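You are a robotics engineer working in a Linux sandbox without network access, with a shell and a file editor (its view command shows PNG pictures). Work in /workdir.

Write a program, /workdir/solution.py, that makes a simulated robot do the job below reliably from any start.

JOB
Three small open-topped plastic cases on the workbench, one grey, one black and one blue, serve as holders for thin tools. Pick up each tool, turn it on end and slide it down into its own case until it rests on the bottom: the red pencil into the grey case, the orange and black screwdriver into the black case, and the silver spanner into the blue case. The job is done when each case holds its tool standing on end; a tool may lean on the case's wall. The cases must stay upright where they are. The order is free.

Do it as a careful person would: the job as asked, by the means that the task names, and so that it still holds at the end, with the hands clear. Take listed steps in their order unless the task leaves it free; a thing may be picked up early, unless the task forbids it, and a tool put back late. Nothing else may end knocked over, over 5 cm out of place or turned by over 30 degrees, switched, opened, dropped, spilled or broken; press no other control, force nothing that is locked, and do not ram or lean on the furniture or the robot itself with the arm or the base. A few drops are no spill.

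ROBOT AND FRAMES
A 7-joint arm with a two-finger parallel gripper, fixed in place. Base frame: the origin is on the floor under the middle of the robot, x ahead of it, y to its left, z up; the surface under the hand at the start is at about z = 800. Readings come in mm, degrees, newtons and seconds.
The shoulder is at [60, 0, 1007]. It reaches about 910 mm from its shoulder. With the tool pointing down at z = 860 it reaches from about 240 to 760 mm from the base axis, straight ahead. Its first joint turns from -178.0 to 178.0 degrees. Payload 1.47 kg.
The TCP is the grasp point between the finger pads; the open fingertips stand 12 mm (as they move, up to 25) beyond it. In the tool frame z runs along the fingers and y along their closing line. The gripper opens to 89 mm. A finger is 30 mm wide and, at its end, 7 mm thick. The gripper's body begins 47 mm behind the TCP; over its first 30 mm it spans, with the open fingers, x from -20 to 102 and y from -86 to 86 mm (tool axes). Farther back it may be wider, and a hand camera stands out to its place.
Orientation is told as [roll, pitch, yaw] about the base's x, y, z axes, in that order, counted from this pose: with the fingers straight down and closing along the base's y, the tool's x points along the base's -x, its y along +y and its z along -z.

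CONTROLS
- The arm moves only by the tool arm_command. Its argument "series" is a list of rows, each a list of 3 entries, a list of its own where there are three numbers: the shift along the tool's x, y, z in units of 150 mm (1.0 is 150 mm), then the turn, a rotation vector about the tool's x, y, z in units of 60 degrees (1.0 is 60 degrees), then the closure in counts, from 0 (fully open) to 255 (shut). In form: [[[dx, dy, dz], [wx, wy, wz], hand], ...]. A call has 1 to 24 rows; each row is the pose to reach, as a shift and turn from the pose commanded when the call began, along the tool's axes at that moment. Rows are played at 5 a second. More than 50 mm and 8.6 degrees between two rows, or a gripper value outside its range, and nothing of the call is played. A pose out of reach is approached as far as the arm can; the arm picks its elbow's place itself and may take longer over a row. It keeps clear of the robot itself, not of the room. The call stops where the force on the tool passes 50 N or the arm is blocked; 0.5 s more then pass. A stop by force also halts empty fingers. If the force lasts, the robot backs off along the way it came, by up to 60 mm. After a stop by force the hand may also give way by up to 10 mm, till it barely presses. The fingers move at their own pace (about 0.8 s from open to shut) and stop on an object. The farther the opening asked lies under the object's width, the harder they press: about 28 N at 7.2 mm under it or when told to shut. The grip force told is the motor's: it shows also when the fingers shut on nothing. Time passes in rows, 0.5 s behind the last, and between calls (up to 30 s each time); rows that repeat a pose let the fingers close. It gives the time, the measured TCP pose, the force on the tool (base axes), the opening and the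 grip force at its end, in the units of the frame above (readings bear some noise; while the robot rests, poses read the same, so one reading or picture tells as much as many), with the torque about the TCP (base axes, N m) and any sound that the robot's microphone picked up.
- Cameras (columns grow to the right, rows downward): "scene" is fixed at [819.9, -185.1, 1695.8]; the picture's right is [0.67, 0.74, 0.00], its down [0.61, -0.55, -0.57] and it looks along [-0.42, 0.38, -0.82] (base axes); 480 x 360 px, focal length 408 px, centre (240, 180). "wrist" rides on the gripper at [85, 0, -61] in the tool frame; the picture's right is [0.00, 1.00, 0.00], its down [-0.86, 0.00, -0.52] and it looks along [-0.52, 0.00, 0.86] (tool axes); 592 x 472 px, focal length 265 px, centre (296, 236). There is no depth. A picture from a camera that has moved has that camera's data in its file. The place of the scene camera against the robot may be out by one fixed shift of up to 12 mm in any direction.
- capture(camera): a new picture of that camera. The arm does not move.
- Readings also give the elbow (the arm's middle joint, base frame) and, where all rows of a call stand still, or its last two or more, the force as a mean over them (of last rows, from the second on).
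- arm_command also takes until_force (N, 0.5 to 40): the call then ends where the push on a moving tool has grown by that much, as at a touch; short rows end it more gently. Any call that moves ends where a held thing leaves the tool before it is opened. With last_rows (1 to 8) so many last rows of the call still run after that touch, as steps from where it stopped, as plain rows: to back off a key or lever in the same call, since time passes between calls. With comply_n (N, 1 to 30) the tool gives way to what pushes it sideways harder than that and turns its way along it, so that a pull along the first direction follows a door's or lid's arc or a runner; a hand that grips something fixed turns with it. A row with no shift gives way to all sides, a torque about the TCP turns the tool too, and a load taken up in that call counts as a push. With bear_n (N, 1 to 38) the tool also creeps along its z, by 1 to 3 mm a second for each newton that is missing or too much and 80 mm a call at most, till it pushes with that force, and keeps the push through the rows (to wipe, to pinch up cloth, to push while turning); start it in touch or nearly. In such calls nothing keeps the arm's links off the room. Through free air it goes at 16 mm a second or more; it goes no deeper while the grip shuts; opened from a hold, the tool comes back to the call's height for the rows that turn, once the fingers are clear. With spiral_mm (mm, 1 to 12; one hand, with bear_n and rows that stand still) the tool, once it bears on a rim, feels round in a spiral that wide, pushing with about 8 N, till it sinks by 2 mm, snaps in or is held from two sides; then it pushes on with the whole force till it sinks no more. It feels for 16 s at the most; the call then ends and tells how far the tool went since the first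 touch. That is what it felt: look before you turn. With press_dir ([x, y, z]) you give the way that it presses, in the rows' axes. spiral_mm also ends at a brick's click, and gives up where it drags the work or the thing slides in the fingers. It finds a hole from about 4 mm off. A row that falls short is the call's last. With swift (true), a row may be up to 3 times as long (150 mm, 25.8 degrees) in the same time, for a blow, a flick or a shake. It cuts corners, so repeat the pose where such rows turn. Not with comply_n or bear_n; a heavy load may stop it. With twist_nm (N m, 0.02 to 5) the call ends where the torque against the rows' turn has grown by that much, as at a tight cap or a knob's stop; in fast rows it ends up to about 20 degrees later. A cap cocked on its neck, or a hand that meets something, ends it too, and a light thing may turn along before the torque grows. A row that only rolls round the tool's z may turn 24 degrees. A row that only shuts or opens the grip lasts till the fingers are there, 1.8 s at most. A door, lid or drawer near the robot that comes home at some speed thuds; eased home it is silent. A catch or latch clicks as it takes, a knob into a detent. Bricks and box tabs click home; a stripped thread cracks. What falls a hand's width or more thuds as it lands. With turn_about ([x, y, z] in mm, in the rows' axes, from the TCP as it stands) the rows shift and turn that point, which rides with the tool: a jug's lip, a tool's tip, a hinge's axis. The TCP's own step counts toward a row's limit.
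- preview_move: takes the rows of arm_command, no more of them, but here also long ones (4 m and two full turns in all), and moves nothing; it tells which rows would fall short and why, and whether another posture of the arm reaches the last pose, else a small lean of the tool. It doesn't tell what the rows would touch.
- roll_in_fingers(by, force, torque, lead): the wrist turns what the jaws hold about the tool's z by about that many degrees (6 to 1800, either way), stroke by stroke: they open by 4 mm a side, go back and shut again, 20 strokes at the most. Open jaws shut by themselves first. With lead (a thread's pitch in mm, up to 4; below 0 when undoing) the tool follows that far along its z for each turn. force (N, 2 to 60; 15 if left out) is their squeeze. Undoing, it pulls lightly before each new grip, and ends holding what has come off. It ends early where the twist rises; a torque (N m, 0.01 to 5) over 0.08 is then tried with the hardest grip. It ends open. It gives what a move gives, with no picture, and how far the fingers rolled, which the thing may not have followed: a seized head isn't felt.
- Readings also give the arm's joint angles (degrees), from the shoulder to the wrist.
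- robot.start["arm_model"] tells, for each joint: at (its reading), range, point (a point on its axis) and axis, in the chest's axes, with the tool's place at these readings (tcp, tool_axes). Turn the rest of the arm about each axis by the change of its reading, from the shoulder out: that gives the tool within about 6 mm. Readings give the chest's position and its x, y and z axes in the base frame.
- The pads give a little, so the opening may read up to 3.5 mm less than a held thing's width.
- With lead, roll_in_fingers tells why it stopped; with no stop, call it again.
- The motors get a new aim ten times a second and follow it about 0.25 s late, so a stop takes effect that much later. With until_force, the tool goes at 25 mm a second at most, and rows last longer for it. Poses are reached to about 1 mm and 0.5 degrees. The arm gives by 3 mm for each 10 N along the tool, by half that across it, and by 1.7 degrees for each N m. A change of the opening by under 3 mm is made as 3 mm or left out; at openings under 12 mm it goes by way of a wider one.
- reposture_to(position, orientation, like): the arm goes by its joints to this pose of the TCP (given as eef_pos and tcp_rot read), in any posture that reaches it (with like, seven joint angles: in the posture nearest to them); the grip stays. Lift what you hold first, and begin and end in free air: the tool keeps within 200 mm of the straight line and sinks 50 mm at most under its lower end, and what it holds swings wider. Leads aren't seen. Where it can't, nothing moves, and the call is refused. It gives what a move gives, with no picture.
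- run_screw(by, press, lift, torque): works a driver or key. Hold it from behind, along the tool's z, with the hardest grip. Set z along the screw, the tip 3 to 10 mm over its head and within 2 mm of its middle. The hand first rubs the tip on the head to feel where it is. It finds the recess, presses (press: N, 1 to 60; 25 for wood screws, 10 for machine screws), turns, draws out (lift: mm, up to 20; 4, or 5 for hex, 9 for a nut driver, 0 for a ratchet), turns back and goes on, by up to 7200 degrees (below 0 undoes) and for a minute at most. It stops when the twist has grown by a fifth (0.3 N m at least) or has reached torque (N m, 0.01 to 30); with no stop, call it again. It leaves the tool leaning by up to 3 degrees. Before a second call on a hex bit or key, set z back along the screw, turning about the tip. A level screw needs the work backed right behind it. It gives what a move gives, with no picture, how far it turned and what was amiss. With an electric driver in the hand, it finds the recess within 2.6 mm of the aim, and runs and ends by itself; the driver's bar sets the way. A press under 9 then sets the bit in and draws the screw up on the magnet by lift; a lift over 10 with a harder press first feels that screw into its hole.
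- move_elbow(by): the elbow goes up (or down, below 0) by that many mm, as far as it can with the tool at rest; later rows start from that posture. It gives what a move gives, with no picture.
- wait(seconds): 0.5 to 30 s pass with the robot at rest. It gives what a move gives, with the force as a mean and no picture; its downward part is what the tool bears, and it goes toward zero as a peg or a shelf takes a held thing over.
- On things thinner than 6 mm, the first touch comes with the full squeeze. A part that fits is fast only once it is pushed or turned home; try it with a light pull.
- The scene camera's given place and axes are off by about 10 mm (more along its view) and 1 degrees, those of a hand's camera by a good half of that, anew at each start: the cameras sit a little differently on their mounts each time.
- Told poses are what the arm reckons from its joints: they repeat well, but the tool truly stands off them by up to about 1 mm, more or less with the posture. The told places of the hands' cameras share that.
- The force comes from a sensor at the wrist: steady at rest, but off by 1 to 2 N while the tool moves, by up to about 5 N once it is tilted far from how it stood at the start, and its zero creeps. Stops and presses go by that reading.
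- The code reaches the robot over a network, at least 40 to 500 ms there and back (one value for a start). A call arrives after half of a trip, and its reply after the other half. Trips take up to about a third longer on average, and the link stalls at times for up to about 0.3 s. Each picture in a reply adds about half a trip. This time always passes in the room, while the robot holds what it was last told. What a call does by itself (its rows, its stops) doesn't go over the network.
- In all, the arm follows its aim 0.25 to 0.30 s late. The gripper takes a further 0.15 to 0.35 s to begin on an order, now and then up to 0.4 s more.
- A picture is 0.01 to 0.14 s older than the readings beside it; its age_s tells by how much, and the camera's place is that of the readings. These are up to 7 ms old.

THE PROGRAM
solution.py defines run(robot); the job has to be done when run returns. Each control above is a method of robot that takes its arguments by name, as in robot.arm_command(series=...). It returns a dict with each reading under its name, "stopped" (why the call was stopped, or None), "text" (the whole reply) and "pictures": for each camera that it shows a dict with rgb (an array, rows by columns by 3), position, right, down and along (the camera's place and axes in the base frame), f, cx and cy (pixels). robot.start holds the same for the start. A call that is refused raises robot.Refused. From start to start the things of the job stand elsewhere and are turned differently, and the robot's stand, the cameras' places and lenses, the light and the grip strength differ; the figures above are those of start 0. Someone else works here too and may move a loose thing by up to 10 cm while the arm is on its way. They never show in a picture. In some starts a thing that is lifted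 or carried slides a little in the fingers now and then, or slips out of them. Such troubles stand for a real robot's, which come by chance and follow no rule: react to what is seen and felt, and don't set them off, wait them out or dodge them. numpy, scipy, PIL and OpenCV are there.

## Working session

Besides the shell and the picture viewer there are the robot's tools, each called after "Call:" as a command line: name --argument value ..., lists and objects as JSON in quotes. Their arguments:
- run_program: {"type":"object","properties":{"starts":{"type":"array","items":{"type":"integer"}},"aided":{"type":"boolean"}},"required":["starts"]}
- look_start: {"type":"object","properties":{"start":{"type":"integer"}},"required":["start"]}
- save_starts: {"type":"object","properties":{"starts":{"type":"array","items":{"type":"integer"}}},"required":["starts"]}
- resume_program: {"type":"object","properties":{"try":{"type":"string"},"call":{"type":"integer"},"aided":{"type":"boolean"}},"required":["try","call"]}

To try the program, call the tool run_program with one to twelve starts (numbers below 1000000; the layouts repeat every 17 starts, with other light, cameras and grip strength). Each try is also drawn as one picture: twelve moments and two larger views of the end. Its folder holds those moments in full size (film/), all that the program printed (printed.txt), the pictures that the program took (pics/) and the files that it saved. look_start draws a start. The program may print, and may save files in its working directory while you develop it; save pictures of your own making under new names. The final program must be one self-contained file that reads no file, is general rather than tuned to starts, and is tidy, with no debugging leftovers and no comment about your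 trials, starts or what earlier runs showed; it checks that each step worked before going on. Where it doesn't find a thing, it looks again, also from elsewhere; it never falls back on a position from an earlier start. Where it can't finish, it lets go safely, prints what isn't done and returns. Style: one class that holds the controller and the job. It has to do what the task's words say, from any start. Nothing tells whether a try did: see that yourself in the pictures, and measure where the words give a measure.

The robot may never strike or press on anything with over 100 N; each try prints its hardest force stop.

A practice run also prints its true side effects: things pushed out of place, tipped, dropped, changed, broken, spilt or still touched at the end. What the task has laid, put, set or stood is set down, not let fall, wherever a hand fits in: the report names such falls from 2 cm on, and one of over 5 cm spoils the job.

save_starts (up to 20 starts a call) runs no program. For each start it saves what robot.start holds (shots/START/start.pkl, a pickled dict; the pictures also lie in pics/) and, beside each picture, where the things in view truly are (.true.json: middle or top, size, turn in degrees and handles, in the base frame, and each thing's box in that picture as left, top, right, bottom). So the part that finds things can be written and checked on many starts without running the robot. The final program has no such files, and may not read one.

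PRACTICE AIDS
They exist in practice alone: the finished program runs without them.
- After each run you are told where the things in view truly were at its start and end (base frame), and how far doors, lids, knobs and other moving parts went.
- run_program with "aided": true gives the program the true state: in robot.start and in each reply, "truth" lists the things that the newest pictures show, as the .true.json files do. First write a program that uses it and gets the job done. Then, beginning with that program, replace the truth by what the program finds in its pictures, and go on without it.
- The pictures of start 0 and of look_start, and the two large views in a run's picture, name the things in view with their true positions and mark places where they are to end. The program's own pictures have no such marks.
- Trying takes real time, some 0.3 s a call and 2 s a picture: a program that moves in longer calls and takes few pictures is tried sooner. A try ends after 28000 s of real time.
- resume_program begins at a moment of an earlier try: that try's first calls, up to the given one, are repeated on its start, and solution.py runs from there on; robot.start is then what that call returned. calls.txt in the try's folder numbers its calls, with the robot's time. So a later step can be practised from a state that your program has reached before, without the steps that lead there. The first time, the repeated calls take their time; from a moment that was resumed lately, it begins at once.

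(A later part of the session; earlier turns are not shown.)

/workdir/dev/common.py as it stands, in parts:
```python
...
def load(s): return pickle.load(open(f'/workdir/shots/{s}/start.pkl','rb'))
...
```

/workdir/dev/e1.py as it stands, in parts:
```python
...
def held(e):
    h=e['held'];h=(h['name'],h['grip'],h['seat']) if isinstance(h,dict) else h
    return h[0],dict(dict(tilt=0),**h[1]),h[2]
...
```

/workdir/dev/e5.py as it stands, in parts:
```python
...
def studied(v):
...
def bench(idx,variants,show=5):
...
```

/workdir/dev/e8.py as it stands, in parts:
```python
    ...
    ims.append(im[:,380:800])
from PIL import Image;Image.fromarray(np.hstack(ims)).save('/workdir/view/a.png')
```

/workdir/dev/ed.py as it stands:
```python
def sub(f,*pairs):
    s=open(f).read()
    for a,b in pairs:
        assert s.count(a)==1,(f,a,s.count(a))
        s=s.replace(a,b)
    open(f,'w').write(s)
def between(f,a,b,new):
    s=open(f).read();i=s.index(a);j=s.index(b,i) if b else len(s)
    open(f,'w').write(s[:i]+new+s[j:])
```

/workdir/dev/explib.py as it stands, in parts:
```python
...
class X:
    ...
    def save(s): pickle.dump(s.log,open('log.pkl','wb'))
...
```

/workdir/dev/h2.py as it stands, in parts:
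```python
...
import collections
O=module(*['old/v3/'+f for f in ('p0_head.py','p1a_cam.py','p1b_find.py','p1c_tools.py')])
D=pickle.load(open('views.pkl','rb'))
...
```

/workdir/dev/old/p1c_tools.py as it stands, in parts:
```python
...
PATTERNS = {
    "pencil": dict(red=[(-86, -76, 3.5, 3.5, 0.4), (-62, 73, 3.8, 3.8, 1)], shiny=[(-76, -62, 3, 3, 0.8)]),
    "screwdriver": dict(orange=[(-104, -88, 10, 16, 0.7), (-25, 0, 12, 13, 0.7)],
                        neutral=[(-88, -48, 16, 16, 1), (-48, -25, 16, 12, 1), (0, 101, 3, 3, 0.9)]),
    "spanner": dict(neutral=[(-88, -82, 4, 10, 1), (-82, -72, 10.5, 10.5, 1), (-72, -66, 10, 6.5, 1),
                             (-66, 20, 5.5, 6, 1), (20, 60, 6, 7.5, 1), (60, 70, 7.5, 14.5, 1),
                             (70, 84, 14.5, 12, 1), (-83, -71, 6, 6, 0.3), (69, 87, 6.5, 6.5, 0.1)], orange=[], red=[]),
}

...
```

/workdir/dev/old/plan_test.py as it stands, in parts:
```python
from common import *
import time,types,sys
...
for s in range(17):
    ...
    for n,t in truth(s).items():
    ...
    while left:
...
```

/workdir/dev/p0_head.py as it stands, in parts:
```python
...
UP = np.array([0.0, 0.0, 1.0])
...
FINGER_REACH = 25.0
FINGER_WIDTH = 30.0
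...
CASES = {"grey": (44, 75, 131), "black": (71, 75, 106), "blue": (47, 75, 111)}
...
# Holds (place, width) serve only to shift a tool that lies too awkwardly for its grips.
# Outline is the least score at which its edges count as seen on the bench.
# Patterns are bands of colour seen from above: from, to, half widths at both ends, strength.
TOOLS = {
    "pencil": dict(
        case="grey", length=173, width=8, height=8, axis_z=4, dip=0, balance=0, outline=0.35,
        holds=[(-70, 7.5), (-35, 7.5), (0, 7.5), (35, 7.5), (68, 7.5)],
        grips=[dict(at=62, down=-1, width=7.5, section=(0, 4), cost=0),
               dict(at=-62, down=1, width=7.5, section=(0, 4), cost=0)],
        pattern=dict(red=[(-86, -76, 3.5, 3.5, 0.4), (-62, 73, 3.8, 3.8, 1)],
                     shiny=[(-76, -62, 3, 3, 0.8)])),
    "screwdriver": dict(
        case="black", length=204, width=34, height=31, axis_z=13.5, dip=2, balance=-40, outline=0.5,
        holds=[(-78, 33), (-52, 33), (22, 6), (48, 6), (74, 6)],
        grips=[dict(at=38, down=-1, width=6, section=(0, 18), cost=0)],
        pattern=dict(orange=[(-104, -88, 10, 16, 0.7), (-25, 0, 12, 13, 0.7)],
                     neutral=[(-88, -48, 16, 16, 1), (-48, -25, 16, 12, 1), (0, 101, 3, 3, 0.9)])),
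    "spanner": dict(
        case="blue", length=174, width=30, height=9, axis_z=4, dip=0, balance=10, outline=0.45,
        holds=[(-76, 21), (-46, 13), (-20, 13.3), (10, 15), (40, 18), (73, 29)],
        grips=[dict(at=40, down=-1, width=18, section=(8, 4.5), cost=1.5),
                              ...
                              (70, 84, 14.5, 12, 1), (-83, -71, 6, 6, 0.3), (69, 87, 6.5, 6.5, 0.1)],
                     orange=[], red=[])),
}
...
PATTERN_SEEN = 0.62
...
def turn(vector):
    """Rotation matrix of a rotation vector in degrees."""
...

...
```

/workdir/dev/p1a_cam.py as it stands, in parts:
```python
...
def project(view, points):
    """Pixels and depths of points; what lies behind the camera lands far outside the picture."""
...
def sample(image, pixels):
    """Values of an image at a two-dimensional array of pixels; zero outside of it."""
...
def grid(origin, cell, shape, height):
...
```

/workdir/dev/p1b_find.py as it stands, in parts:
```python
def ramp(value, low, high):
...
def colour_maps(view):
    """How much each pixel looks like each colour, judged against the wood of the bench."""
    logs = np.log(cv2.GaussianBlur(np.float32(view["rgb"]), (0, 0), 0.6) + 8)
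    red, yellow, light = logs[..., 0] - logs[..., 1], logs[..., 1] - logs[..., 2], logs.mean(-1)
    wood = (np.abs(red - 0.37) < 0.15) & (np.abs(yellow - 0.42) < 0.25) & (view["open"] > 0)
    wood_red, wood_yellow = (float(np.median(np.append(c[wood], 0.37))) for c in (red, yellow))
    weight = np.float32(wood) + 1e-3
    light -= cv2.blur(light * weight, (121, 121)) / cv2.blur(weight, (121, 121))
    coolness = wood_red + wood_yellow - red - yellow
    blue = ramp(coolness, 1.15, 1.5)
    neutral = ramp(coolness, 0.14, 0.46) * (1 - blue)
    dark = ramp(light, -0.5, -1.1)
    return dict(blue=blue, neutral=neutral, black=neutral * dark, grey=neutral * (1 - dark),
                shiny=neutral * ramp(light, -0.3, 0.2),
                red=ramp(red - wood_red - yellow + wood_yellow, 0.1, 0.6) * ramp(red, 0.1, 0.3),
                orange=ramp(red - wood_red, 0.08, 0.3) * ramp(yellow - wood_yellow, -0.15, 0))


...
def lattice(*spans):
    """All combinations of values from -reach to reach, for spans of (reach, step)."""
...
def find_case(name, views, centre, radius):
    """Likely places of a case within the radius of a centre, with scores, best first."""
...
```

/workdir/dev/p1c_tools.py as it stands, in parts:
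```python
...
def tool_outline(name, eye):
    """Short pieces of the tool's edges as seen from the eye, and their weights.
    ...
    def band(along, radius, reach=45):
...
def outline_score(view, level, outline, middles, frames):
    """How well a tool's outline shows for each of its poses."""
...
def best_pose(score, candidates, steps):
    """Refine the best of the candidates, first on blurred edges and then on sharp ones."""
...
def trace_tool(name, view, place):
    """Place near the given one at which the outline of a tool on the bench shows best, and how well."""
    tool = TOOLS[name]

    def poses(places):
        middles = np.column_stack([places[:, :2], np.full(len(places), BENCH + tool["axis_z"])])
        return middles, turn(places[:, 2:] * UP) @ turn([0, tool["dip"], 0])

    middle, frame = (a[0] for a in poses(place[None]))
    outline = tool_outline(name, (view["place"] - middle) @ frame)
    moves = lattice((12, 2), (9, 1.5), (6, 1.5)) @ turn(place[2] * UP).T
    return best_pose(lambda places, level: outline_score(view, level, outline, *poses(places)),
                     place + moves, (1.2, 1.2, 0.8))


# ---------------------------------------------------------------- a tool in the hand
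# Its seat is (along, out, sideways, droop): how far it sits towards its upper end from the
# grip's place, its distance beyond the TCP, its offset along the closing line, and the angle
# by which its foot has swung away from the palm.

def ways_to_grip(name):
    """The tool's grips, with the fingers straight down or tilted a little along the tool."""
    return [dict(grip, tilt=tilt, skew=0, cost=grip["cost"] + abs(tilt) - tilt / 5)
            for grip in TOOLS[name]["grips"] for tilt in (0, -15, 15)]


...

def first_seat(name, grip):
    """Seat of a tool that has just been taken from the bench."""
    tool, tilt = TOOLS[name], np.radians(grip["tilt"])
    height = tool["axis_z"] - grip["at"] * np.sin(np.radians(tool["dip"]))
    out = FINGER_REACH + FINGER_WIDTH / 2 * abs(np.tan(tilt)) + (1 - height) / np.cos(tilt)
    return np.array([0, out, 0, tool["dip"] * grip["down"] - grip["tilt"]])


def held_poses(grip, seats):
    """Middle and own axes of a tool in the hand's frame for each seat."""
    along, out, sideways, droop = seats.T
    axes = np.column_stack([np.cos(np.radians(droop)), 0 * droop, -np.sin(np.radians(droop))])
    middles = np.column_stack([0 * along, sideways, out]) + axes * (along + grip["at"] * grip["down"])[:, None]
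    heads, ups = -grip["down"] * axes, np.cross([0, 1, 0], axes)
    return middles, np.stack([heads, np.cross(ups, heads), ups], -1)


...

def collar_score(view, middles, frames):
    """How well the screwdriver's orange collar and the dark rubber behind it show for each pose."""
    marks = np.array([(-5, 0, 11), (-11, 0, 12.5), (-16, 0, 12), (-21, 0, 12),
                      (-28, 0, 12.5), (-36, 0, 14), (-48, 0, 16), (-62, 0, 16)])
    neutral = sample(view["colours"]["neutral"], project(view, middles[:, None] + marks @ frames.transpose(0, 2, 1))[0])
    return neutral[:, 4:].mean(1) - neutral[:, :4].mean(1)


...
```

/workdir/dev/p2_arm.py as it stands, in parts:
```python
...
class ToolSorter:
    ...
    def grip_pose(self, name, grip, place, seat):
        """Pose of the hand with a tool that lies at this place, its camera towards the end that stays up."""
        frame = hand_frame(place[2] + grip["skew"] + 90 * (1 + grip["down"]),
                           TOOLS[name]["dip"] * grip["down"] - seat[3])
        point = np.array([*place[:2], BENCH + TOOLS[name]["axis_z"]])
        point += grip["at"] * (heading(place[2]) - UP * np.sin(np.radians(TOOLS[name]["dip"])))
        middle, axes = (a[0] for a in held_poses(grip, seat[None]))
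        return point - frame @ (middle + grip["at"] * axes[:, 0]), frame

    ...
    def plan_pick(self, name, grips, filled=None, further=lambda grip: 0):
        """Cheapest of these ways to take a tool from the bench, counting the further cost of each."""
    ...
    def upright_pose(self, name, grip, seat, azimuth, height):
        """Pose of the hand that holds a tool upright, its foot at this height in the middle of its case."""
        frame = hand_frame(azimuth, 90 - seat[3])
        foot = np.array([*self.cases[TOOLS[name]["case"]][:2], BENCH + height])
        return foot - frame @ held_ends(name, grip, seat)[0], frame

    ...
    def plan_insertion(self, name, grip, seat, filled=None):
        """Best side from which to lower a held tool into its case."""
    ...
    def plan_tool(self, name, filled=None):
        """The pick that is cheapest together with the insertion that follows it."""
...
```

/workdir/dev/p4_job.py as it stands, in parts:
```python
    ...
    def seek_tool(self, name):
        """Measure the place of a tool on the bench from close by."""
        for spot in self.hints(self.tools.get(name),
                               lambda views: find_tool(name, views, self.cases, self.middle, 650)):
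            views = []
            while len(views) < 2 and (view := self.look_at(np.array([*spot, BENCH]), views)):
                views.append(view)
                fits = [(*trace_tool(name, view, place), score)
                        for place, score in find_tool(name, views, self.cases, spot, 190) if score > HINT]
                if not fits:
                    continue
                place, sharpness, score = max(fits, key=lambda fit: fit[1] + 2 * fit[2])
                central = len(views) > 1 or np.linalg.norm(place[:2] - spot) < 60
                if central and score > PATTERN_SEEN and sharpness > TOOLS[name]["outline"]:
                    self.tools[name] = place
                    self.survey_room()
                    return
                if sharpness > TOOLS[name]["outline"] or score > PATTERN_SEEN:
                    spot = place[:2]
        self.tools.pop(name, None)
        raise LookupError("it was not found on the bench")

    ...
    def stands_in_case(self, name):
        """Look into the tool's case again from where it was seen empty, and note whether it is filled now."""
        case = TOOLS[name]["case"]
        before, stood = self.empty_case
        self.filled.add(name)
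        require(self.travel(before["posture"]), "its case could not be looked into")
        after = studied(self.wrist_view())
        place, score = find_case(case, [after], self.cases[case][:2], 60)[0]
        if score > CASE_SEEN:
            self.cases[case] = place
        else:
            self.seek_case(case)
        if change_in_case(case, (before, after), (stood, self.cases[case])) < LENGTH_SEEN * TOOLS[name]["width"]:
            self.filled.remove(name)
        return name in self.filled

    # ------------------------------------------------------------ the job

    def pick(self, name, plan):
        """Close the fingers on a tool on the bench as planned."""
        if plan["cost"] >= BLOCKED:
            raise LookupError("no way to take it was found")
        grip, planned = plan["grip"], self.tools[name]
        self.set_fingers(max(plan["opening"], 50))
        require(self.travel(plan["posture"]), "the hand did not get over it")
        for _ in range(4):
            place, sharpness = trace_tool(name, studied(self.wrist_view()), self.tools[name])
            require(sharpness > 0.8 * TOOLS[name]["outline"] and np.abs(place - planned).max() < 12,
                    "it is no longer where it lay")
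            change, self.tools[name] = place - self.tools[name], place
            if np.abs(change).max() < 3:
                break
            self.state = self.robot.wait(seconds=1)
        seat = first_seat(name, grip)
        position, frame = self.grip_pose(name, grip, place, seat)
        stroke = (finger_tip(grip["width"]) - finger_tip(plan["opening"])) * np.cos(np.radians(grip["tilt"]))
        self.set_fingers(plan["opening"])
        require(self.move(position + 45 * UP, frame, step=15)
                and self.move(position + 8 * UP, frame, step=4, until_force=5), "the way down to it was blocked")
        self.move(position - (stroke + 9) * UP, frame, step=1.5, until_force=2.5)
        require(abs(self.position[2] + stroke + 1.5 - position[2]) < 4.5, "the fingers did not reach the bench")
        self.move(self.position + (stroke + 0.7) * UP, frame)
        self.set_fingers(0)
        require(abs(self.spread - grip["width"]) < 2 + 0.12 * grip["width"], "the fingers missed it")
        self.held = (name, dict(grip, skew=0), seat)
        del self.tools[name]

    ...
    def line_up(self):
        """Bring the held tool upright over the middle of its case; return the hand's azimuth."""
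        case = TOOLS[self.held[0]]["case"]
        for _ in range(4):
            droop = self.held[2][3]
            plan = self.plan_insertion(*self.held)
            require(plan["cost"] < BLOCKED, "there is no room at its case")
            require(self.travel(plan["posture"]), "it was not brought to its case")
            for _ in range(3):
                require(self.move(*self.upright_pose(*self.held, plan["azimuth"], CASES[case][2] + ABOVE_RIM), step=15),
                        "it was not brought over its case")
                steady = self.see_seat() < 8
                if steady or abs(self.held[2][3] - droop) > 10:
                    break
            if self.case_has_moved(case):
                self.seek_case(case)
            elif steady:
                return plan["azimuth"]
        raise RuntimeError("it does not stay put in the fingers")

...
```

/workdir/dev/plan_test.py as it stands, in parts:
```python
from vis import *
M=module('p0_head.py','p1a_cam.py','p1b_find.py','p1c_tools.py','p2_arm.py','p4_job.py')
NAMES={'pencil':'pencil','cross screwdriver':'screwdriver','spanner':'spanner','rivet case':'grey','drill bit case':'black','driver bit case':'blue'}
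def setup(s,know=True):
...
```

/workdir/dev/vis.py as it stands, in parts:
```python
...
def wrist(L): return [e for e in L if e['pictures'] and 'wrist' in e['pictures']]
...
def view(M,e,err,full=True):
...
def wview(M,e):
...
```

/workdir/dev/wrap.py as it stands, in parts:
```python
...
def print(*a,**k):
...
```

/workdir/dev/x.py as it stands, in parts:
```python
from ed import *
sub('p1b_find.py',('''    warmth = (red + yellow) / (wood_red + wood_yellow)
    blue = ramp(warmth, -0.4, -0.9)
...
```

```bash
cd /workdir/dev; python - <<'E'
from ed import *
between('p1c_tools.py','# ---------------------------------------------------------------- a tool in the hand','def ways_to_grip','''# ---------------------------------------------------------------- a tool in the hand
# Its seat is (along, out, droop): how far it sits towards its upper end from the grip's place,
# its distance beyond the TCP, and the angle by which its foot has swung away from the palm.

''')
between('p1c_tools.py','def collar_score',None,'''def paint_score(name, view, middles, frames):
    """How well the tool's tell-tale colour shows where it should, and only there, for each pose."""
    colour, bands = TOOLS[name]["paint"]
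    marks = np.array([(along, 0, up) for start, end, up, _ in bands for along in np.linspace(start, end, 4)])
    pixels, _ = project(view, middles[:, None] + marks @ frames.transpose(0, 2, 1))
    return sample(view["colours"][colour], pixels) @ np.repeat([band[3] / 4 for band in bands], 4)


def trace_held(name, grip, view, expected, droops):
    """Seat at which a held tool shows best in a view in the hand's frame, and how well.

    A small sideways shift and turn are fitted too, to take up what is left of the camera's error.
    """
    middle, frame = (a[0] for a in held_poses(grip, expected[None]))
    outline = tool_outline(name, (view["place"] - middle) @ frame)

    def score(fits, level):
        middles, frames = held_poses(grip, fits[:, :3])
        askew = turn(fits[:, 4:] * UP)
        poses = (askew @ middles[..., None])[..., 0] + fits[:, 3:4] * [0, 1, 0], askew @ frames
        change = np.abs(fits - [*expected, 0, 0])
        change[:, 1] = np.maximum(change[:, 1] - 0.3 * change[:, 2], 0)
        overhang = np.maximum(fits[:, 1] - pad_end(fits[:, 2]), 0)
        return (outline_score(view, level, outline, *poses) + paint_score(name, view, *poses)
                - change @ [0.002, 0.025, 0.002, 0.005, 0.01] - 0.03 * overhang)

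    fits = lattice((26, 2), (9, 3), (np.ptp(droops) / 2, 1.2), (3, 1.5), (0, 1))
    fit, best = best_pose(score, fits + [*expected[:2], np.mean(droops), 0, 0], (0.8, 1, 0.7, 0.5, 0.4))
    return fit[:3], best
''')
sub('p1c_tools.py',('''def first_seat(name, grip):''','''def pad_end(droop):
    """How far beyond the TCP a tool that droops by this angle still meets a corner of the pads."""
    return FINGER_REACH + FINGER_WIDTH / 2 * np.abs(np.tan(np.radians(droop)))


def first_seat(name, grip):'''),
('''    tool, tilt = TOOLS[name], np.radians(grip["tilt"])
''','''    tool = TOOLS[name]
'''),
('''    out = FINGER_REACH + FINGER_WIDTH / 2 * abs(np.tan(tilt)) + (1 - height) / np.cos(tilt)
    return np.array([0, out, 0, tool''','''    out = pad_end(grip["tilt"]) + (1 - height) / np.cos(np.radians(grip["tilt"]))
    return np.array([0, out, tool'''),
('along, out, sideways, droop = seats.T','along, out, droop = seats.T'),
('np.column_stack([0 * along, sideways, out]) + axes','out[:, None] * [0, 0, 1] + axes'))
sub('p2_arm.py',('grip["down"] - seat[3])','grip["down"] - seat[2])'),('90 - seat[3])','90 - seat[2])'))
sub('p4_job.py',('droop = self.held[2][3]','droop = self.held[2][2]'),('self.held[2][3] - droop','self.held[2][2] - droop'))
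sub('p1b_find.py',('''    logs = np.log(cv2.GaussianBlur(np.float32(view["rgb"]), (0, 0), 0.6) + 8)
''','''    smooth = cv2.GaussianBlur(np.float32(view["rgb"]), (0, 0), 0.6)
    logs = np.log(smooth + 8)
'''),('''ramp(light, -0.3, 0.2),
''','''ramp(light, -0.3, 0.2), warm=ramp(smooth[..., 0] - smooth[..., 2], 25, 55),
'''))
sub('p0_head.py',('''                     shiny=[(-76, -62, 3, 3, 0.8)])),''','''                     shiny=[(-76, -62, 3, 3, 0.8)]),
        paint=("red", [(-58, 0, 3, 0.075), (0, 70, 3, 0.075), (-125, -90, 0, -0.15), (88, 125, 0, -0.15)])),'''),
('''(0, 101, 3, 3, 0.9)])),''','''(0, 101, 3, 3, 0.9)]),
        paint=("warm", [(-17, -5, 12, 0.3), (-62, -31, 15, -0.3)])),'''),
('''orange=[], red=[])),''','''orange=[], red=[]),
        paint=("neutral", [(-60, 60, 2, 0.05)])),'''),
('''# Patterns are bands of colour seen from above: from, to, half widths at both ends, strength.
''','''# Patterns are bands of colour seen from above: from, to, half widths at both ends, strength.
# Paint is a tell-tale colour, with bands that show it or must not: from, to, height, weight.
'''))
E
grep -n "seat\[" p*.py wrap.py summ2.py | grep -v p4_aided; cat f5.py; cat d8.py
```

```text
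p1c_tools.py:202:    middle, frame = (a[0] for a in held_poses(grip, seat[None]))
p2_arm.py:287:                           TOOLS[name]["dip"] * grip["down"] - seat[2])
p2_arm.py:290:        middle, axes = (a[0] for a in held_poses(grip, seat[None]))
p2_arm.py:344:        frame = hand_frame(azimuth, 90 - seat[2])
from plan_test import *
import cv2
if not os.path.exists('chg.pkl') or len(sys.argv)>1:
  out=[]
  for run,L in list(logs('00[89]*'))+list(logs('01*')):
    W=wrist(L)
    for i,e in enumerate(W):
        if e['stack'][1:2]==['stands_in_case']:
            b=[w for w in W[:i] if 'seek_case' in w['stack'] and not w['held'] and np.abs(np.subtract(w['state']['eef_pos'],e['state']['eef_pos'])).max()<15]
            if not b: continue
            b=b[-1]
            vs=[wview(M,x) for x in (b,e)]
            c=min(e['cases'],key=lambda c:np.linalg.norm(M.project(vs[1],np.array([*e['cases'][c][:2],910]))[0]-[296,180]))
            n=[n for n in M.TOOLS if M.TOOLS[n]['case']==c][0]
            pl=[M.find_case(c,[v],e['cases'][c][:2],60)[0] for v in vs]
            filled=n in e['truth'] and e['truth'][n]['centre'][2]>870
            out.append((c,bool(filled),run+':%d'%e['n'],[{k:v[k] for k in ('rgb','place','axes','focal','centre')} for v in vs],[p[0] for p in pl]))
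  pickle.dump(out,open('chg.pkl','wb'))
out=pickle.load(open('chg.pkl','rb'))
def change(name,views,places,k=7,thr=.12,blur=0.8,off=15,edge=5):
    yaws = places[0][2], places[0][2] + M.wrap(places[1][2] - places[0][2], 90)
    ims=[]
    for view,place,yaw,margin in zip(views,places,yaws,(2,10)):
        half = np.array(M.CASES[name][:2]) // 2 + margin
        points = M.grid(-half, 1, 2 * half[::-1] + 1, M.BENCH + M.CASES[name][2])
        ims.append(M.sample(cv2.GaussianBlur(np.log(np.float32(view["rgb"]) + off), (0, 0), blur),M.project(view, points @ M.turn(yaw * M.UP).T + place * [1, 1, 0])[0]))
    old,new=ims
    col,row=cv2.minMaxLoc(cv2.matchTemplate(new,old,cv2.TM_CCOEFF_NORMED))[3]
    new=new[row:row+old.shape[0],col:col+old.shape[1]]
    new=new-np.median(new - old, (0, 1))
    nearby = np.ones((k, k), np.uint8)
    ch = np.maximum(new - cv2.dilate(old, nearby), cv2.erode(old, nearby) - new).max(-1)
    return int((ch[edge:-edge, edge:-edge] > thr).sum())
if __name__=='__main__':
  for label,f in [('old',M.change_in_case)]+[(str(kw),lambda *a,kw=kw:change(*a,**kw)) for kw in (dict(k=9),dict(k=7),dict(k=5),dict(k=7,off=30),dict(k=5,off=30),dict(k=5,off=30,thr=.1),dict(k=5,off=40,thr=.1,edge=4),dict(k=7,off=40,thr=.09,edge=3))]:
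    print(label)
    for c in M.CASES:
        R={fl:sorted(f(c,o[3],o[4]) for o in out if o[0]==c and o[1]==fl) for fl in (0,1)}
        print('   ',c,'empty',len(R[0]),R[0][-4:],'filled',len(R[1]),R[1][:5])
from plan_test import *
rng=np.random.default_rng(1)
for s in range(17):
    S=setup(s);patch=S.patch.copy()
    for n in M.TOOLS:
        base=S.tools[n].copy();k=0
        while k<10:
            c=base if k%2 else S.cases[M.TOOLS[n]['case']]
            pl=np.array([*(c[:2]+M.heading(rng.uniform(0,360))[:2]*rng.uniform(50,130)),rng.uniform(-180,180)])
            gap=S.tool_gap(n,pl,S.obstacles([n]))
            if gap<0: continue
            k+=1;S.tools[n]=pl;S.patch=patch;S.survey_room();p=S.plan_pick(n,M.ways_to_grip(n))
            if p['cost']>=1000:
                t0=time.time();q=S.plan_pick(n,M.ways_to_hold(n));g=q.get('grip');t0=time.time()-t0
                r=np.linalg.norm(pl[:2]-S.shoulder[:2])
                print('R',k%2,'far' if r>720 else 'near','none' if not g else 'skew' if g['skew'] else 'tilt' if g['tilt'] else 'plain','|',s,n,'gap %.0f r %.0f cost %.0f t %.1f'%(gap,r,q['cost'],t0))
            else: print('R',k%2,'-','direct',p['grip']['tilt']!=0,'|')
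        S.tools[n]=base
```

```bash
cd /workdir/dev; cat > f7.py <<'E'
from plan_test import *
import cv2
from PIL import Image
if not os.path.exists('chg2.pkl') or len(sys.argv)>1:
  out=[]
  for run,L in list(logs('00[89]*'))+list(logs('01*')):
    W=wrist(L)
    for i,e in enumerate(W):
        if e['stack'][1:2]==['stands_in_case']:
            b=[w for w in W[:i] if 'seek_case' in w['stack'] and not w['held'] and np.abs(np.subtract(w['state']['eef_pos'],e['state']['eef_pos'])).max()<15]
            if not b: continue
            b=b[-1]
            vs=[wview(M,x) for x in (b,e)]
            c=min(e['cases'],key=lambda c:np.linalg.norm(M.project(vs[1],np.array([*e['cases'][c][:2],910]))[0]-[296,180]))
            n=[n for n in M.TOOLS if M.TOOLS[n]['case']==c][0]
            pl=[M.find_case(c,[v],e['cases'][c][:2],90)[0] for v in vs]
            filled=n in e['truth'] and e['truth'][n]['centre'][2]>870
            out.append((c,bool(filled),run+':%d'%e['n'],[{k:v[k] for k in ('rgb','place','axes','focal','centre','open')} for v in vs],[p[0] for p in pl],[p[1] for p in pl]))
  pickle.dump(out,open('chg2.pkl','wb'))
out=pickle.load(open('chg2.pkl','rb'))
def opening(name,view,place,im,margin):
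    half = np.array(M.CASES[name][:2]) // 2 + margin
    points = M.grid(-half, 1, 2 * half[::-1] + 1, M.BENCH + M.CASES[name][2]) @ M.turn(place[2] * M.UP).T
    return M.sample(im, M.project(view, points + place * [1, 1, 0])[0])
if __name__=='__main__':
  rows=[]
  for c,col in (('grey','red'),('black','orange'),('black','warm'),('blue','neutral')):
    R={0:[],1:[]};ims=[]
    for o in out:
        if o[0]!=c: continue
        for k in (0,1):
            v=M.studied(o[3][k]);a=(opening(c,v,o[4][k],v['colours'][col],-5)>.5).sum()
            R[int(k and o[1])].append((a,o[2][4:],k,cv2.resize(opening(c,v,o[4][k],v['rgb'],12),(140,200) if c!='black' else (190,200))))
    for k in R: R[k].sort(key=lambda x:x[0])
    print(c,col,'empty',len(R[0]),[x[:3] for x in R[0][-5:]],'filled',len(R[1]),[x[:3] for x in R[1][:5]])
    r=np.hstack([x[3] for x in R[0][-4:]+R[1][:4]]);rows.append(np.pad(r,((0,4),(0,1520-r.shape[1]),(0,0))))
  Image.fromarray(np.vstack(rows)).save('/workdir/view/a.png')
E
time python f7.py
```

```text
grey red empty 27 [(np.int64(0), 'start130:47', 0), (np.int64(0), 'start131:152', 0), (np.int64(0), 'start132:126', 0), (np.int64(0), 'start133:132', 0), (np.int64(0), 'start133:132', 1)] filled 17 [(np.int64(14), 'start117:120', 1), (np.int64(22), 'start122:47', 1), (np.int64(33), 'start127:148', 1), (np.int64(41), 'start124:126', 1), (np.int64(48), 'start128:51', 1)]
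black orange empty 26 [(np.int64(0), 'start129:130', 0), (np.int64(0), 'start130:144', 0), (np.int64(0), 'start131:89', 0), (np.int64(0), 'start132:51', 0), (np.int64(0), 'start133:168', 0)] filled 16 [(np.int64(210), 'start127:113', 1), (np.int64(219), 'start122:84', 1), (np.int64(227), 'start130:144', 1), (np.int64(228), 'start129:130', 1), (np.int64(233), 'start120:208', 1)]
black warm empty 26 [(np.int64(0), 'start129:130', 0), (np.int64(0), 'start130:144', 0), (np.int64(0), 'start131:89', 0), (np.int64(0), 'start132:51', 0), (np.int64(0), 'start133:168', 0)] filled 16 [(np.int64(547), 'start127:113', 1), (np.int64(561), 'start122:84', 1), (np.int64(568), 'start129:130', 1), (np.int64(579), 'start133:168', 1), (np.int64(585), 'start116:178', 1)]
blue neutral empty 26 [(np.int64(1200), 'start123:143', 0), (np.int64(1201), 'start115:86', 1), (np.int64(1204), 'start115:86', 0), (np.int64(1224), 'start119:66', 0), (np.int64(1235), 'start130:83', 0)] filled 18 [(np.int64(117), 'start116:64', 1), (np.int64(173), 'start133:50', 1), (np.int64(293), 'start120:66', 1), (np.int64(498), 'start117:84', 1), (np.int64(680), 'start118:98', 1)]
real	0m47.923s
user	0m44.020s
sys	0m3.801s
```

View /workdir/view/a.png

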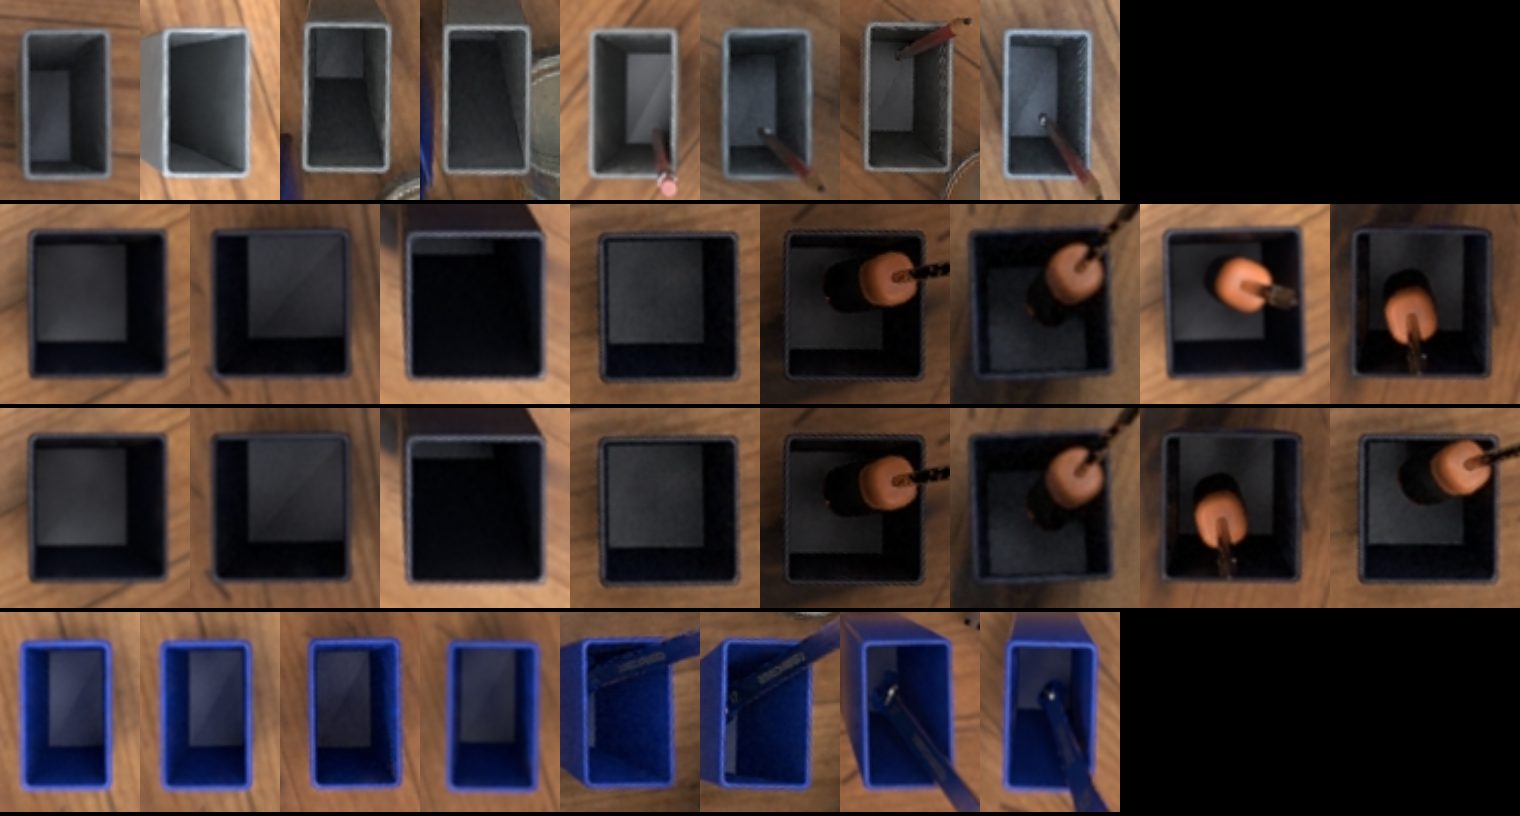

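```bash
cd /workdir/dev; cat h0.py h4.py h5.py; ls -la *.pkl
```

```text
# dataset of views with truth
from plan_test import *
D=[]
for run,L in list(logs('009*'))+list(logs('01*')):
    T={};err=[e['err'] for e in L if e['err'] is not None][-1]
    for e in L:
        T.update(e['truth'])
        if not e['pictures']: continue
        st=e['stack']
        kind='first' if e['n']==0 else 'survey' if 'survey' in st and 'wrist' in e['pictures'] else 'scene' if 'scene' in e['pictures'] else 'case' if 'seek_case' in st and 'look_at' in st else 'tool' if 'seek_tool' in st and 'look_at' in st else 'pick' if st[1]=='pick' else 'after' if st[1]=='stands_in_case' else None
        if not kind: continue
        cam='wrist' if 'wrist' in e['pictures'] else 'scene'
        v=M.make_view(e['pictures'][cam])
        if cam=='wrist':
            v=M.remounted(v,err);v['hand']=(np.array(e['state']['eef_pos']),rot_of(e['state']['tcp_rot']),e['state']['gripper_width']);M.hide_hand(v)
        D.append(dict(run=run,n=e['n'],kind=kind,view=v,truth=dict(e['truth']),all=dict(T),filled=e['filled'] or set(),held=e['held'],stack=st))
pickle.dump(D,open('views.pkl','wb'));print(len(D))
from plan_test import *
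D=pickle.load(open('views.pkl','rb'));part=int(sys.argv[1]);out=[]
D=[(i,d) for i,d in enumerate(D) if d['kind'] in('tool','case')][part::2]
for i,d in D:
    v=M.studied(d['view']);T=d['all'];cases={c:tplace(T[c]) for c in M.CASES if c in T}
    spot=M.back_project(v,np.array([296,180.]),800)[:2]
    for n in M.TOOLS:
        if d['kind']=='case' and (i+len(n))%2: continue
        t=d['truth'].get(n);t=tplace(t) if t and t['centre'][2]<830 else None
        for p,s in M.find_tool(n,[v],cases,spot,190):
            if s<.4: continue
            q,o=M.trace_tool(n,v,p)
            near=t is not None and np.linalg.norm(p[:2]-t[:2])
            cls='false' if t is None or near>140 else 'true' if near<12 and abs(M.wrap(p[2]-t[2]))<8 else 'flip' if near<40 and abs(M.wrap(p[2]-t[2]))>170 else 'part'
            out.append(dict(i=i,run=d['run'],n=d['n'],kind=d['kind'],name=n,p=p,q=q,s=s,o=o,cls=cls,t=t,off=np.linalg.norm(p[:2]-spot)))
pickle.dump(out,open('cand%d.pkl'%part,'wb'))
import pickle,numpy as np,cv2
C=sum((pickle.load(open('cand%d.pkl'%i,'rb')) for i in (0,1)),[])
ims=[]
for n in ('pencil','screwdriver','spanner'):
    im=np.full((620,520,3),255,np.uint8);P=lambda s,o:(int((s-.38)*800),int(600-o*480))
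    for s in np.arange(.4,1.01,.1): cv2.line(im,P(s,0),P(s,1.25),(220,)*3);cv2.putText(im,'%.1f'%s,P(s,-.03),0,.4,0)
    for o in np.arange(0,1.25,.1): cv2.line(im,P(.4,o),P(1,o),(220,)*3);cv2.putText(im,'%.1f'%o,P(.38,o),0,.4,0)
    for cls,col in (('false',(0,0,255)),('part',(0,160,255)),('flip',(255,0,0)),('true',(0,150,0))):
        for c in C:
            if c['name']==n and c['cls']==cls: cv2.circle(im,P(c['s'],c['o']),3,col,-1 if c['off']<70 else 1)
    cv2.putText(im,n,(60,20),0,.6,0);ims.append(im)
cv2.imwrite('/workdir/view/h5.png',np.hstack(ims))
-rw-r--r-- 1 agent agent       1924 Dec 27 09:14 bench_T.pkl
-rw-r--r-- 1 agent agent       2850 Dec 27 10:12 cal.pkl
-rw-r--r-- 1 agent agent     236660 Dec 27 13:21 cand0.pkl
-rw-r--r-- 1 agent agent     253220 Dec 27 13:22 cand1.pkl
-rw-r--r-- 1 agent agent   50318140 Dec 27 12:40 chg.pkl
-rw-r--r-- 1 agent agent  145356838 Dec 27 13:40 chg2.pkl
-rw-r--r-- 1 agent agent  464667981 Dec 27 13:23 held_B.pkl
-rw-r--r-- 1 agent agent 1089084827 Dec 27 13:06 views.pkl
```

```bash
cd /workdir/dev; python h5.py; df -h /workdir | tail -1
```

```text
/dev/vda        252G  6.4G   75G   8% /
```

View /workdir/view/h5.png

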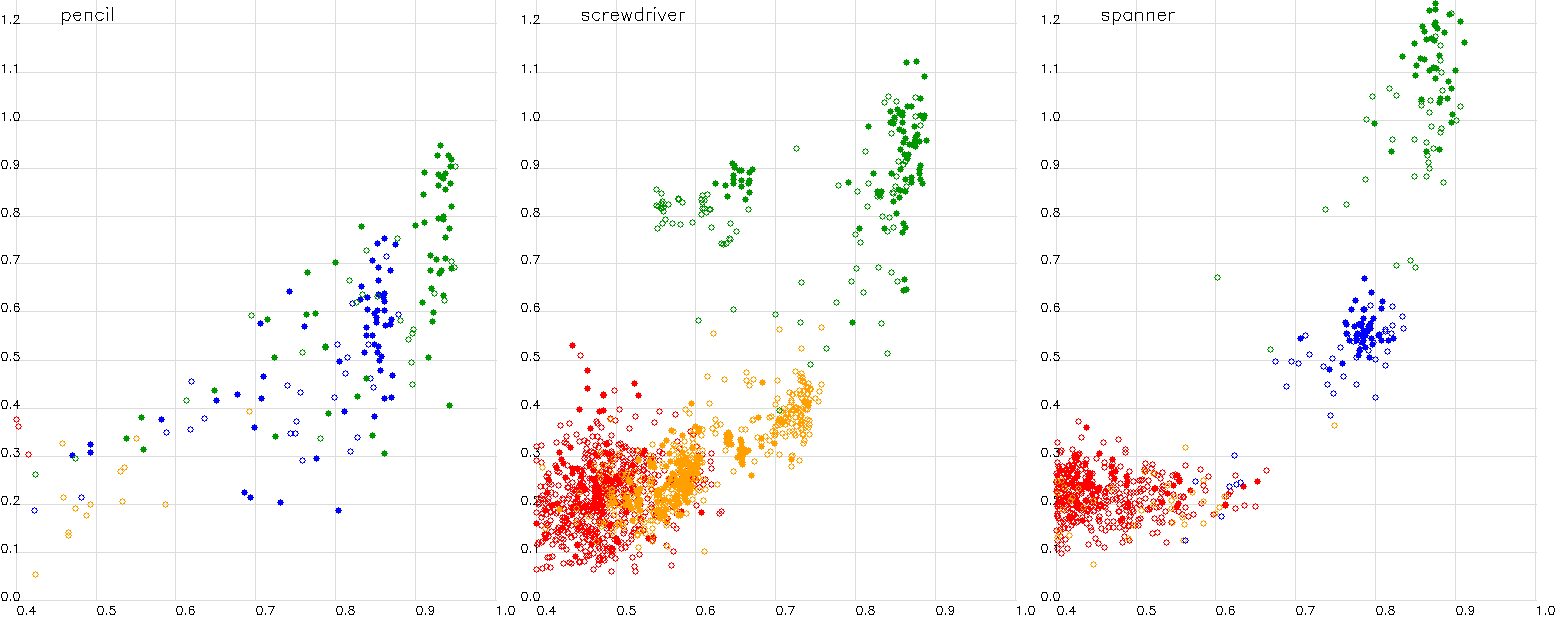

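```bash
cd /workdir/dev; python - <<'E'
from ed import *
sub('p0_head.py',('balance=0, outline=0.35,','balance=0,\n        seen=0.85, outline=0.24,'),('balance=-40, outline=0.5,','balance=-40,\n        seen=1.28, outline=0.4,'),('balance=10, outline=0.45,','balance=10,\n        seen=1.15, outline=0.36,'),
('# Outline is the least score at which its edges count as seen on the bench.','# Seen and outline are the least scores on the bench: of colours and edges together, and of edges alone.'))
sub('p4_job.py',('if central and score > PATTERN_SEEN and sharpness > TOOLS[name]["outline"]:','if central and score + sharpness > TOOLS[name]["seen"]:'),
('if sharpness > TOOLS[name]["outline"] or score > PATTERN_SEEN:','if score + sharpness > TOOLS[name]["seen"] - 0.2:'),
('sharpness > 0.8 * TOOLS[name]["outline"]','sharpness > TOOLS[name]["outline"]'),
('''            self.filled.remove(name)
        return name in self.filled''','''            self.filled.remove(name)
        elif np.linalg.norm(self.cases[case][:2] - stood[:2]) > 8:
            # A case that has been pushed looks different in any event, so the bench has to be free of the tool.
            self.tools.setdefault(name, stood)
            with contextlib.suppress(LookupError):
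                self.seek_tool(name)
                self.filled.remove(name)
        return name in self.filled'''))
E
cat d7.py; cat > d10.py <<'E'
from plan_test import *
import multiprocessing as mp,itertools
def one(s):
    S=setup(s);C={}
    def cost(n,b):
        if (n,b) not in C: C[n,b]=S.plan_tool(n,set(b))['cost']
        return C[n,b]
    R={''.join(x[:2] for x in o):[cost(n,frozenset(o[:i])) for i,n in enumerate(o)] for o in itertools.permutations(M.TOOLS)}
    b=min(R,key=lambda k:sum(R[k]));c=min((k for k in R if k[:2]=='sc'),key=lambda k:sum(R[k]))
    r=lambda p:round(np.linalg.norm(p[:2]-S.shoulder[:2]))
    return '%d best %s %s | %s %s | r tool %d case %d dist %d'%(s,b,np.round(R[b]),c,np.round(R[c]),r(S.tools['screwdriver']),r(S.cases['black']),np.linalg.norm((S.tools['screwdriver']-S.cases['black'])[:2]))
with mp.Pool(2) as P: print('\n'.join(P.map(one,range(17))))
E
export OMP_NUM_THREADS=1 OPENBLAS_NUM_THREADS=1; time python d10.py
```

```text
from plan_test import *
for s in range(17):
    S=setup(s);t0=time.time();left=list(M.TOOLS);out=''
    while left:
        n=S.next_tool(left);left.remove(n);p=S.plan_tool(n);g=p.get('grip',{})
        out+=' | %s %s tilt %s %.1f'%(n[:4],g.get('at'),g.get('tilt'),p['cost']);S.filled.add(n)
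    print(s,out,'%.0fs'%(time.time()-t0))
print(M.outline_distance(np.array([[*S.patch.mean(0),0],[0,0,0]]),S.patch))
0 best sppesc [4. 9. 1.] | scsppe [ 1.  4. 10.] | r tool 432 case 457 dist 225
1 best sppesc [2. 1. 0.] | scsppe [0. 3. 1.] | r tool 647 case 673 dist 198
2 best scpesp [3. 8. 2.] | scpesp [3. 8. 2.] | r tool 431 case 743 dist 315
3 best pescsp [1. 1. 1.] | scpesp [1. 3. 1.] | r tool 333 case 569 dist 239
4 best scsppe [15.  2.  1.] | scsppe [15.  2.  1.] | r tool 548 case 821 dist 432
5 best sppesc [1. 1. 0.] | scsppe [0. 1. 1.] | r tool 513 case 849 dist 355
6 best pescsp [4. 0. 3.] | scpesp [0. 4. 3.] | r tool 452 case 679 dist 274
7 best spscpe [2. 1. 1.] | scsppe [1. 2. 1.] | r tool 453 case 633 dist 191
8 best pescsp [1. 1. 0.] | scpesp [1. 1. 0.] | r tool 357 case 664 dist 308
9 best pespsc [1. 6. 6.] | scpesp [ 4.  1. 10.] | r tool 468 case 770 dist 308
10 best pescsp [5. 1. 2.] | scsppe [1. 2. 5.] | r tool 415 case 756 dist 355
11 best pespsc [1. 3. 1.] | scpesp [1. 1. 4.] | r tool 380 case 526 dist 147
12 best spscpe [ 2. 16.  3.] | scsppe [16.  4.  3.] | r tool 591 case 642 dist 184
13 best scsppe [1. 1. 1.] | scsppe [1. 1. 1.] | r tool 543 case 833 dist 337
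14 best sppesc [3. 9. 1.] | scsppe [ 1.  6. 23.] | r tool 543 case 675 dist 160
15 best spscpe [3. 1. 3.] | scsppe [1. 4. 3.] | r tool 529 case 805 dist 313
16 best sppesc [1. 0. 0.] | scsppe [1. 1. 0.] | r tool 486 case 674 dist 438
real	0m30.870s
user	0m58.688s
sys	0m0.274s
```

```bash
cd /workdir/dev; export OMP_NUM_THREADS=1 OPENBLAS_NUM_THREADS=1; cat > d11.py <<'E'
from plan_test import *
for s,n,f in ((4,'screwdriver',()),(12,'screwdriver',()),(14,'pencil',('screwdriver','spanner')),(14,'pencil',()),(0,'pencil',('screwdriver','spanner')),(9,'spanner',('screwdriver','pencil'))):
    S=setup(s);print(s,n,S.tools[n],{c:p for c,p in S.cases.items()},{k:v for k,v in S.tools.items() if k!=n})
    for g0 in M.TOOLS[n]['grips']:
      for at in ((28,38,50,62) if n=='screwdriver' else (g0['at'],g0['at']*.8)):
        out=''
        for tilt in (0,-8,8,-15,15):
            g=dict(g0,at=at,tilt=tilt,skew=0,cost=0);p=S.plan_pick(n,[g],set(f));i=S.plan_insertion(n,g,M.first_seat(n,g),set(f))
            out+='  t%d %.0f+%.0f'%(tilt,p['cost'],i['cost'])
        print('    ',at,out)
E
python d11.py
```

```text
4 screwdriver [539. 267.  50.] {'grey': array([ 573.,  573., -141.]), 'black': array([494., 697., 170.]), 'blue': array([680., 381., -46.])} {'pencil': array([293., 530.,  48.]), 'spanner': array([ 556.,  404., -115.])}
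     28   t0 5+0  t-8 1000+0  t8 2+0  t-15 1000+0  t15 2+2
     38   t0 1000+0  t-8 1000+0  t8 4+0  t-15 1000+0  t15 2+1
     50   t0 1000+0  t-8 1000+0  t8 1000+0  t-15 1000+0  t15 3+1
     62   t0 1000+0  t-8 1000+0  t8 1000+0  t-15 1000+0  t15 1000+1
12 screwdriver [562. 312. -25.] {'grey': array([ 664.,  195., -140.]), 'black': array([486., 480., -35.]), 'blue': array([626., 442.,  95.])} {'pencil': array([333., 506.,  70.]), 'spanner': array([532., 123., 142.])}
     28   t0 1000+0  t-8 6+0  t8 4+0  t-15 4+0  t15 2+1
     38   t0 1000+0  t-8 4+0  t8 1000+0  t-15 3+0  t15 4+1
     50   t0 4+0  t-8 3+0  t8 1000+0  t-15 1000+0  t15 1000+0
     62   t0 3+0  t-8 6+0  t8 4+0  t-15 1000+0  t15 1000+0
14 pencil [269. 624. 128.] {'grey': array([725., 416., 156.]), 'black': array([ 418.,  572., -124.]), 'blue': array([ 708.,  541., -128.])} {'screwdriver': array([276., 498., -52.]), 'spanner': array([487., 349., 165.])}
     62   t0 14+9  t-8 1000+8  t8 10+8  t-15 1000+9  t15 7+8
     49.6   t0 11+8  t-8 1000+8  t8 7+8  t-15 1000+8  t15 4+8
     -62   t0 1000+9  t-8 1000+8  t8 1000+8  t-15 1000+9  t15 1000+8
     -49.6   t0 1000+8  t-8 1000+8  t8 1000+8  t-15 1000+8  t15 1000+8
14 pencil [269. 624. 128.] {'grey': array([725., 416., 156.]), 'black': array([ 418.,  572., -124.]), 'blue': array([ 708.,  541., -128.])} {'screwdriver': array([276., 498., -52.]), 'spanner': array([487., 349., 165.])}
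     62   t0 14+0  t-8 1000+0  t8 10+0  t-15 1000+0  t15 7+1
     49.6   t0 11+0  t-8 1000+0  t8 7+0  t-15 1000+0  t15 4+1
     -62   t0 1+0  t-8 1000+0  t8 1+0  t-15 1000+0  t15 1+1
     -49.6   t0 1+0  t-8 2+0  t8 1+0  t-15 1000+0  t15 1+1
0 pencil [508. 484. 166.] {'grey': array([660., -52., -81.]), 'black': array([484., 170., -84.]), 'blue': array([614., 360., -73.])} {'screwdriver': array([332., 336., -38.]), 'spanner': array([543., -61.,  77.])}
     62   t0 8+1  t-8 8+1  t8 8+2  t-15 8+1  t15 8+2
     49.6   t0 8+1  t-8 8+1  t8 8+2  t-15 8+1  t15 8+2
     -62   t0 1000+1  t-8 1000+1  t8 13+2  t-15 1000+0  t15 10+2
     -49.6   t0 14+2  t-8 1000+1  t8 10+2  t-15 1000+1  t15 9+2
9 spanner [ 573.  277. -100.] {'grey': array([795., 284.,  94.]), 'black': array([619., 530., -81.]), 'blue': array([701., 359.,  69.])} {'pencil': array([351., 408.,  81.]), 'screwdriver': array([ 431.,  285., -130.])}
     40   t0 0+8  t-8 0+8  t8 0+7  t-15 0+8  t15 0+7
     32.0   t0 0+8  t-8 0+8  t8 0+7  t-15 0+8  t15 0+7
     -46   t0 0+10  t-8 1+10  t8 0+9  t-15 4+9  t15 0+9
     -36.800000000000004   t0 0+9  t-8 0+9  t8 0+9  t-15 1+9  t15 0+8
```

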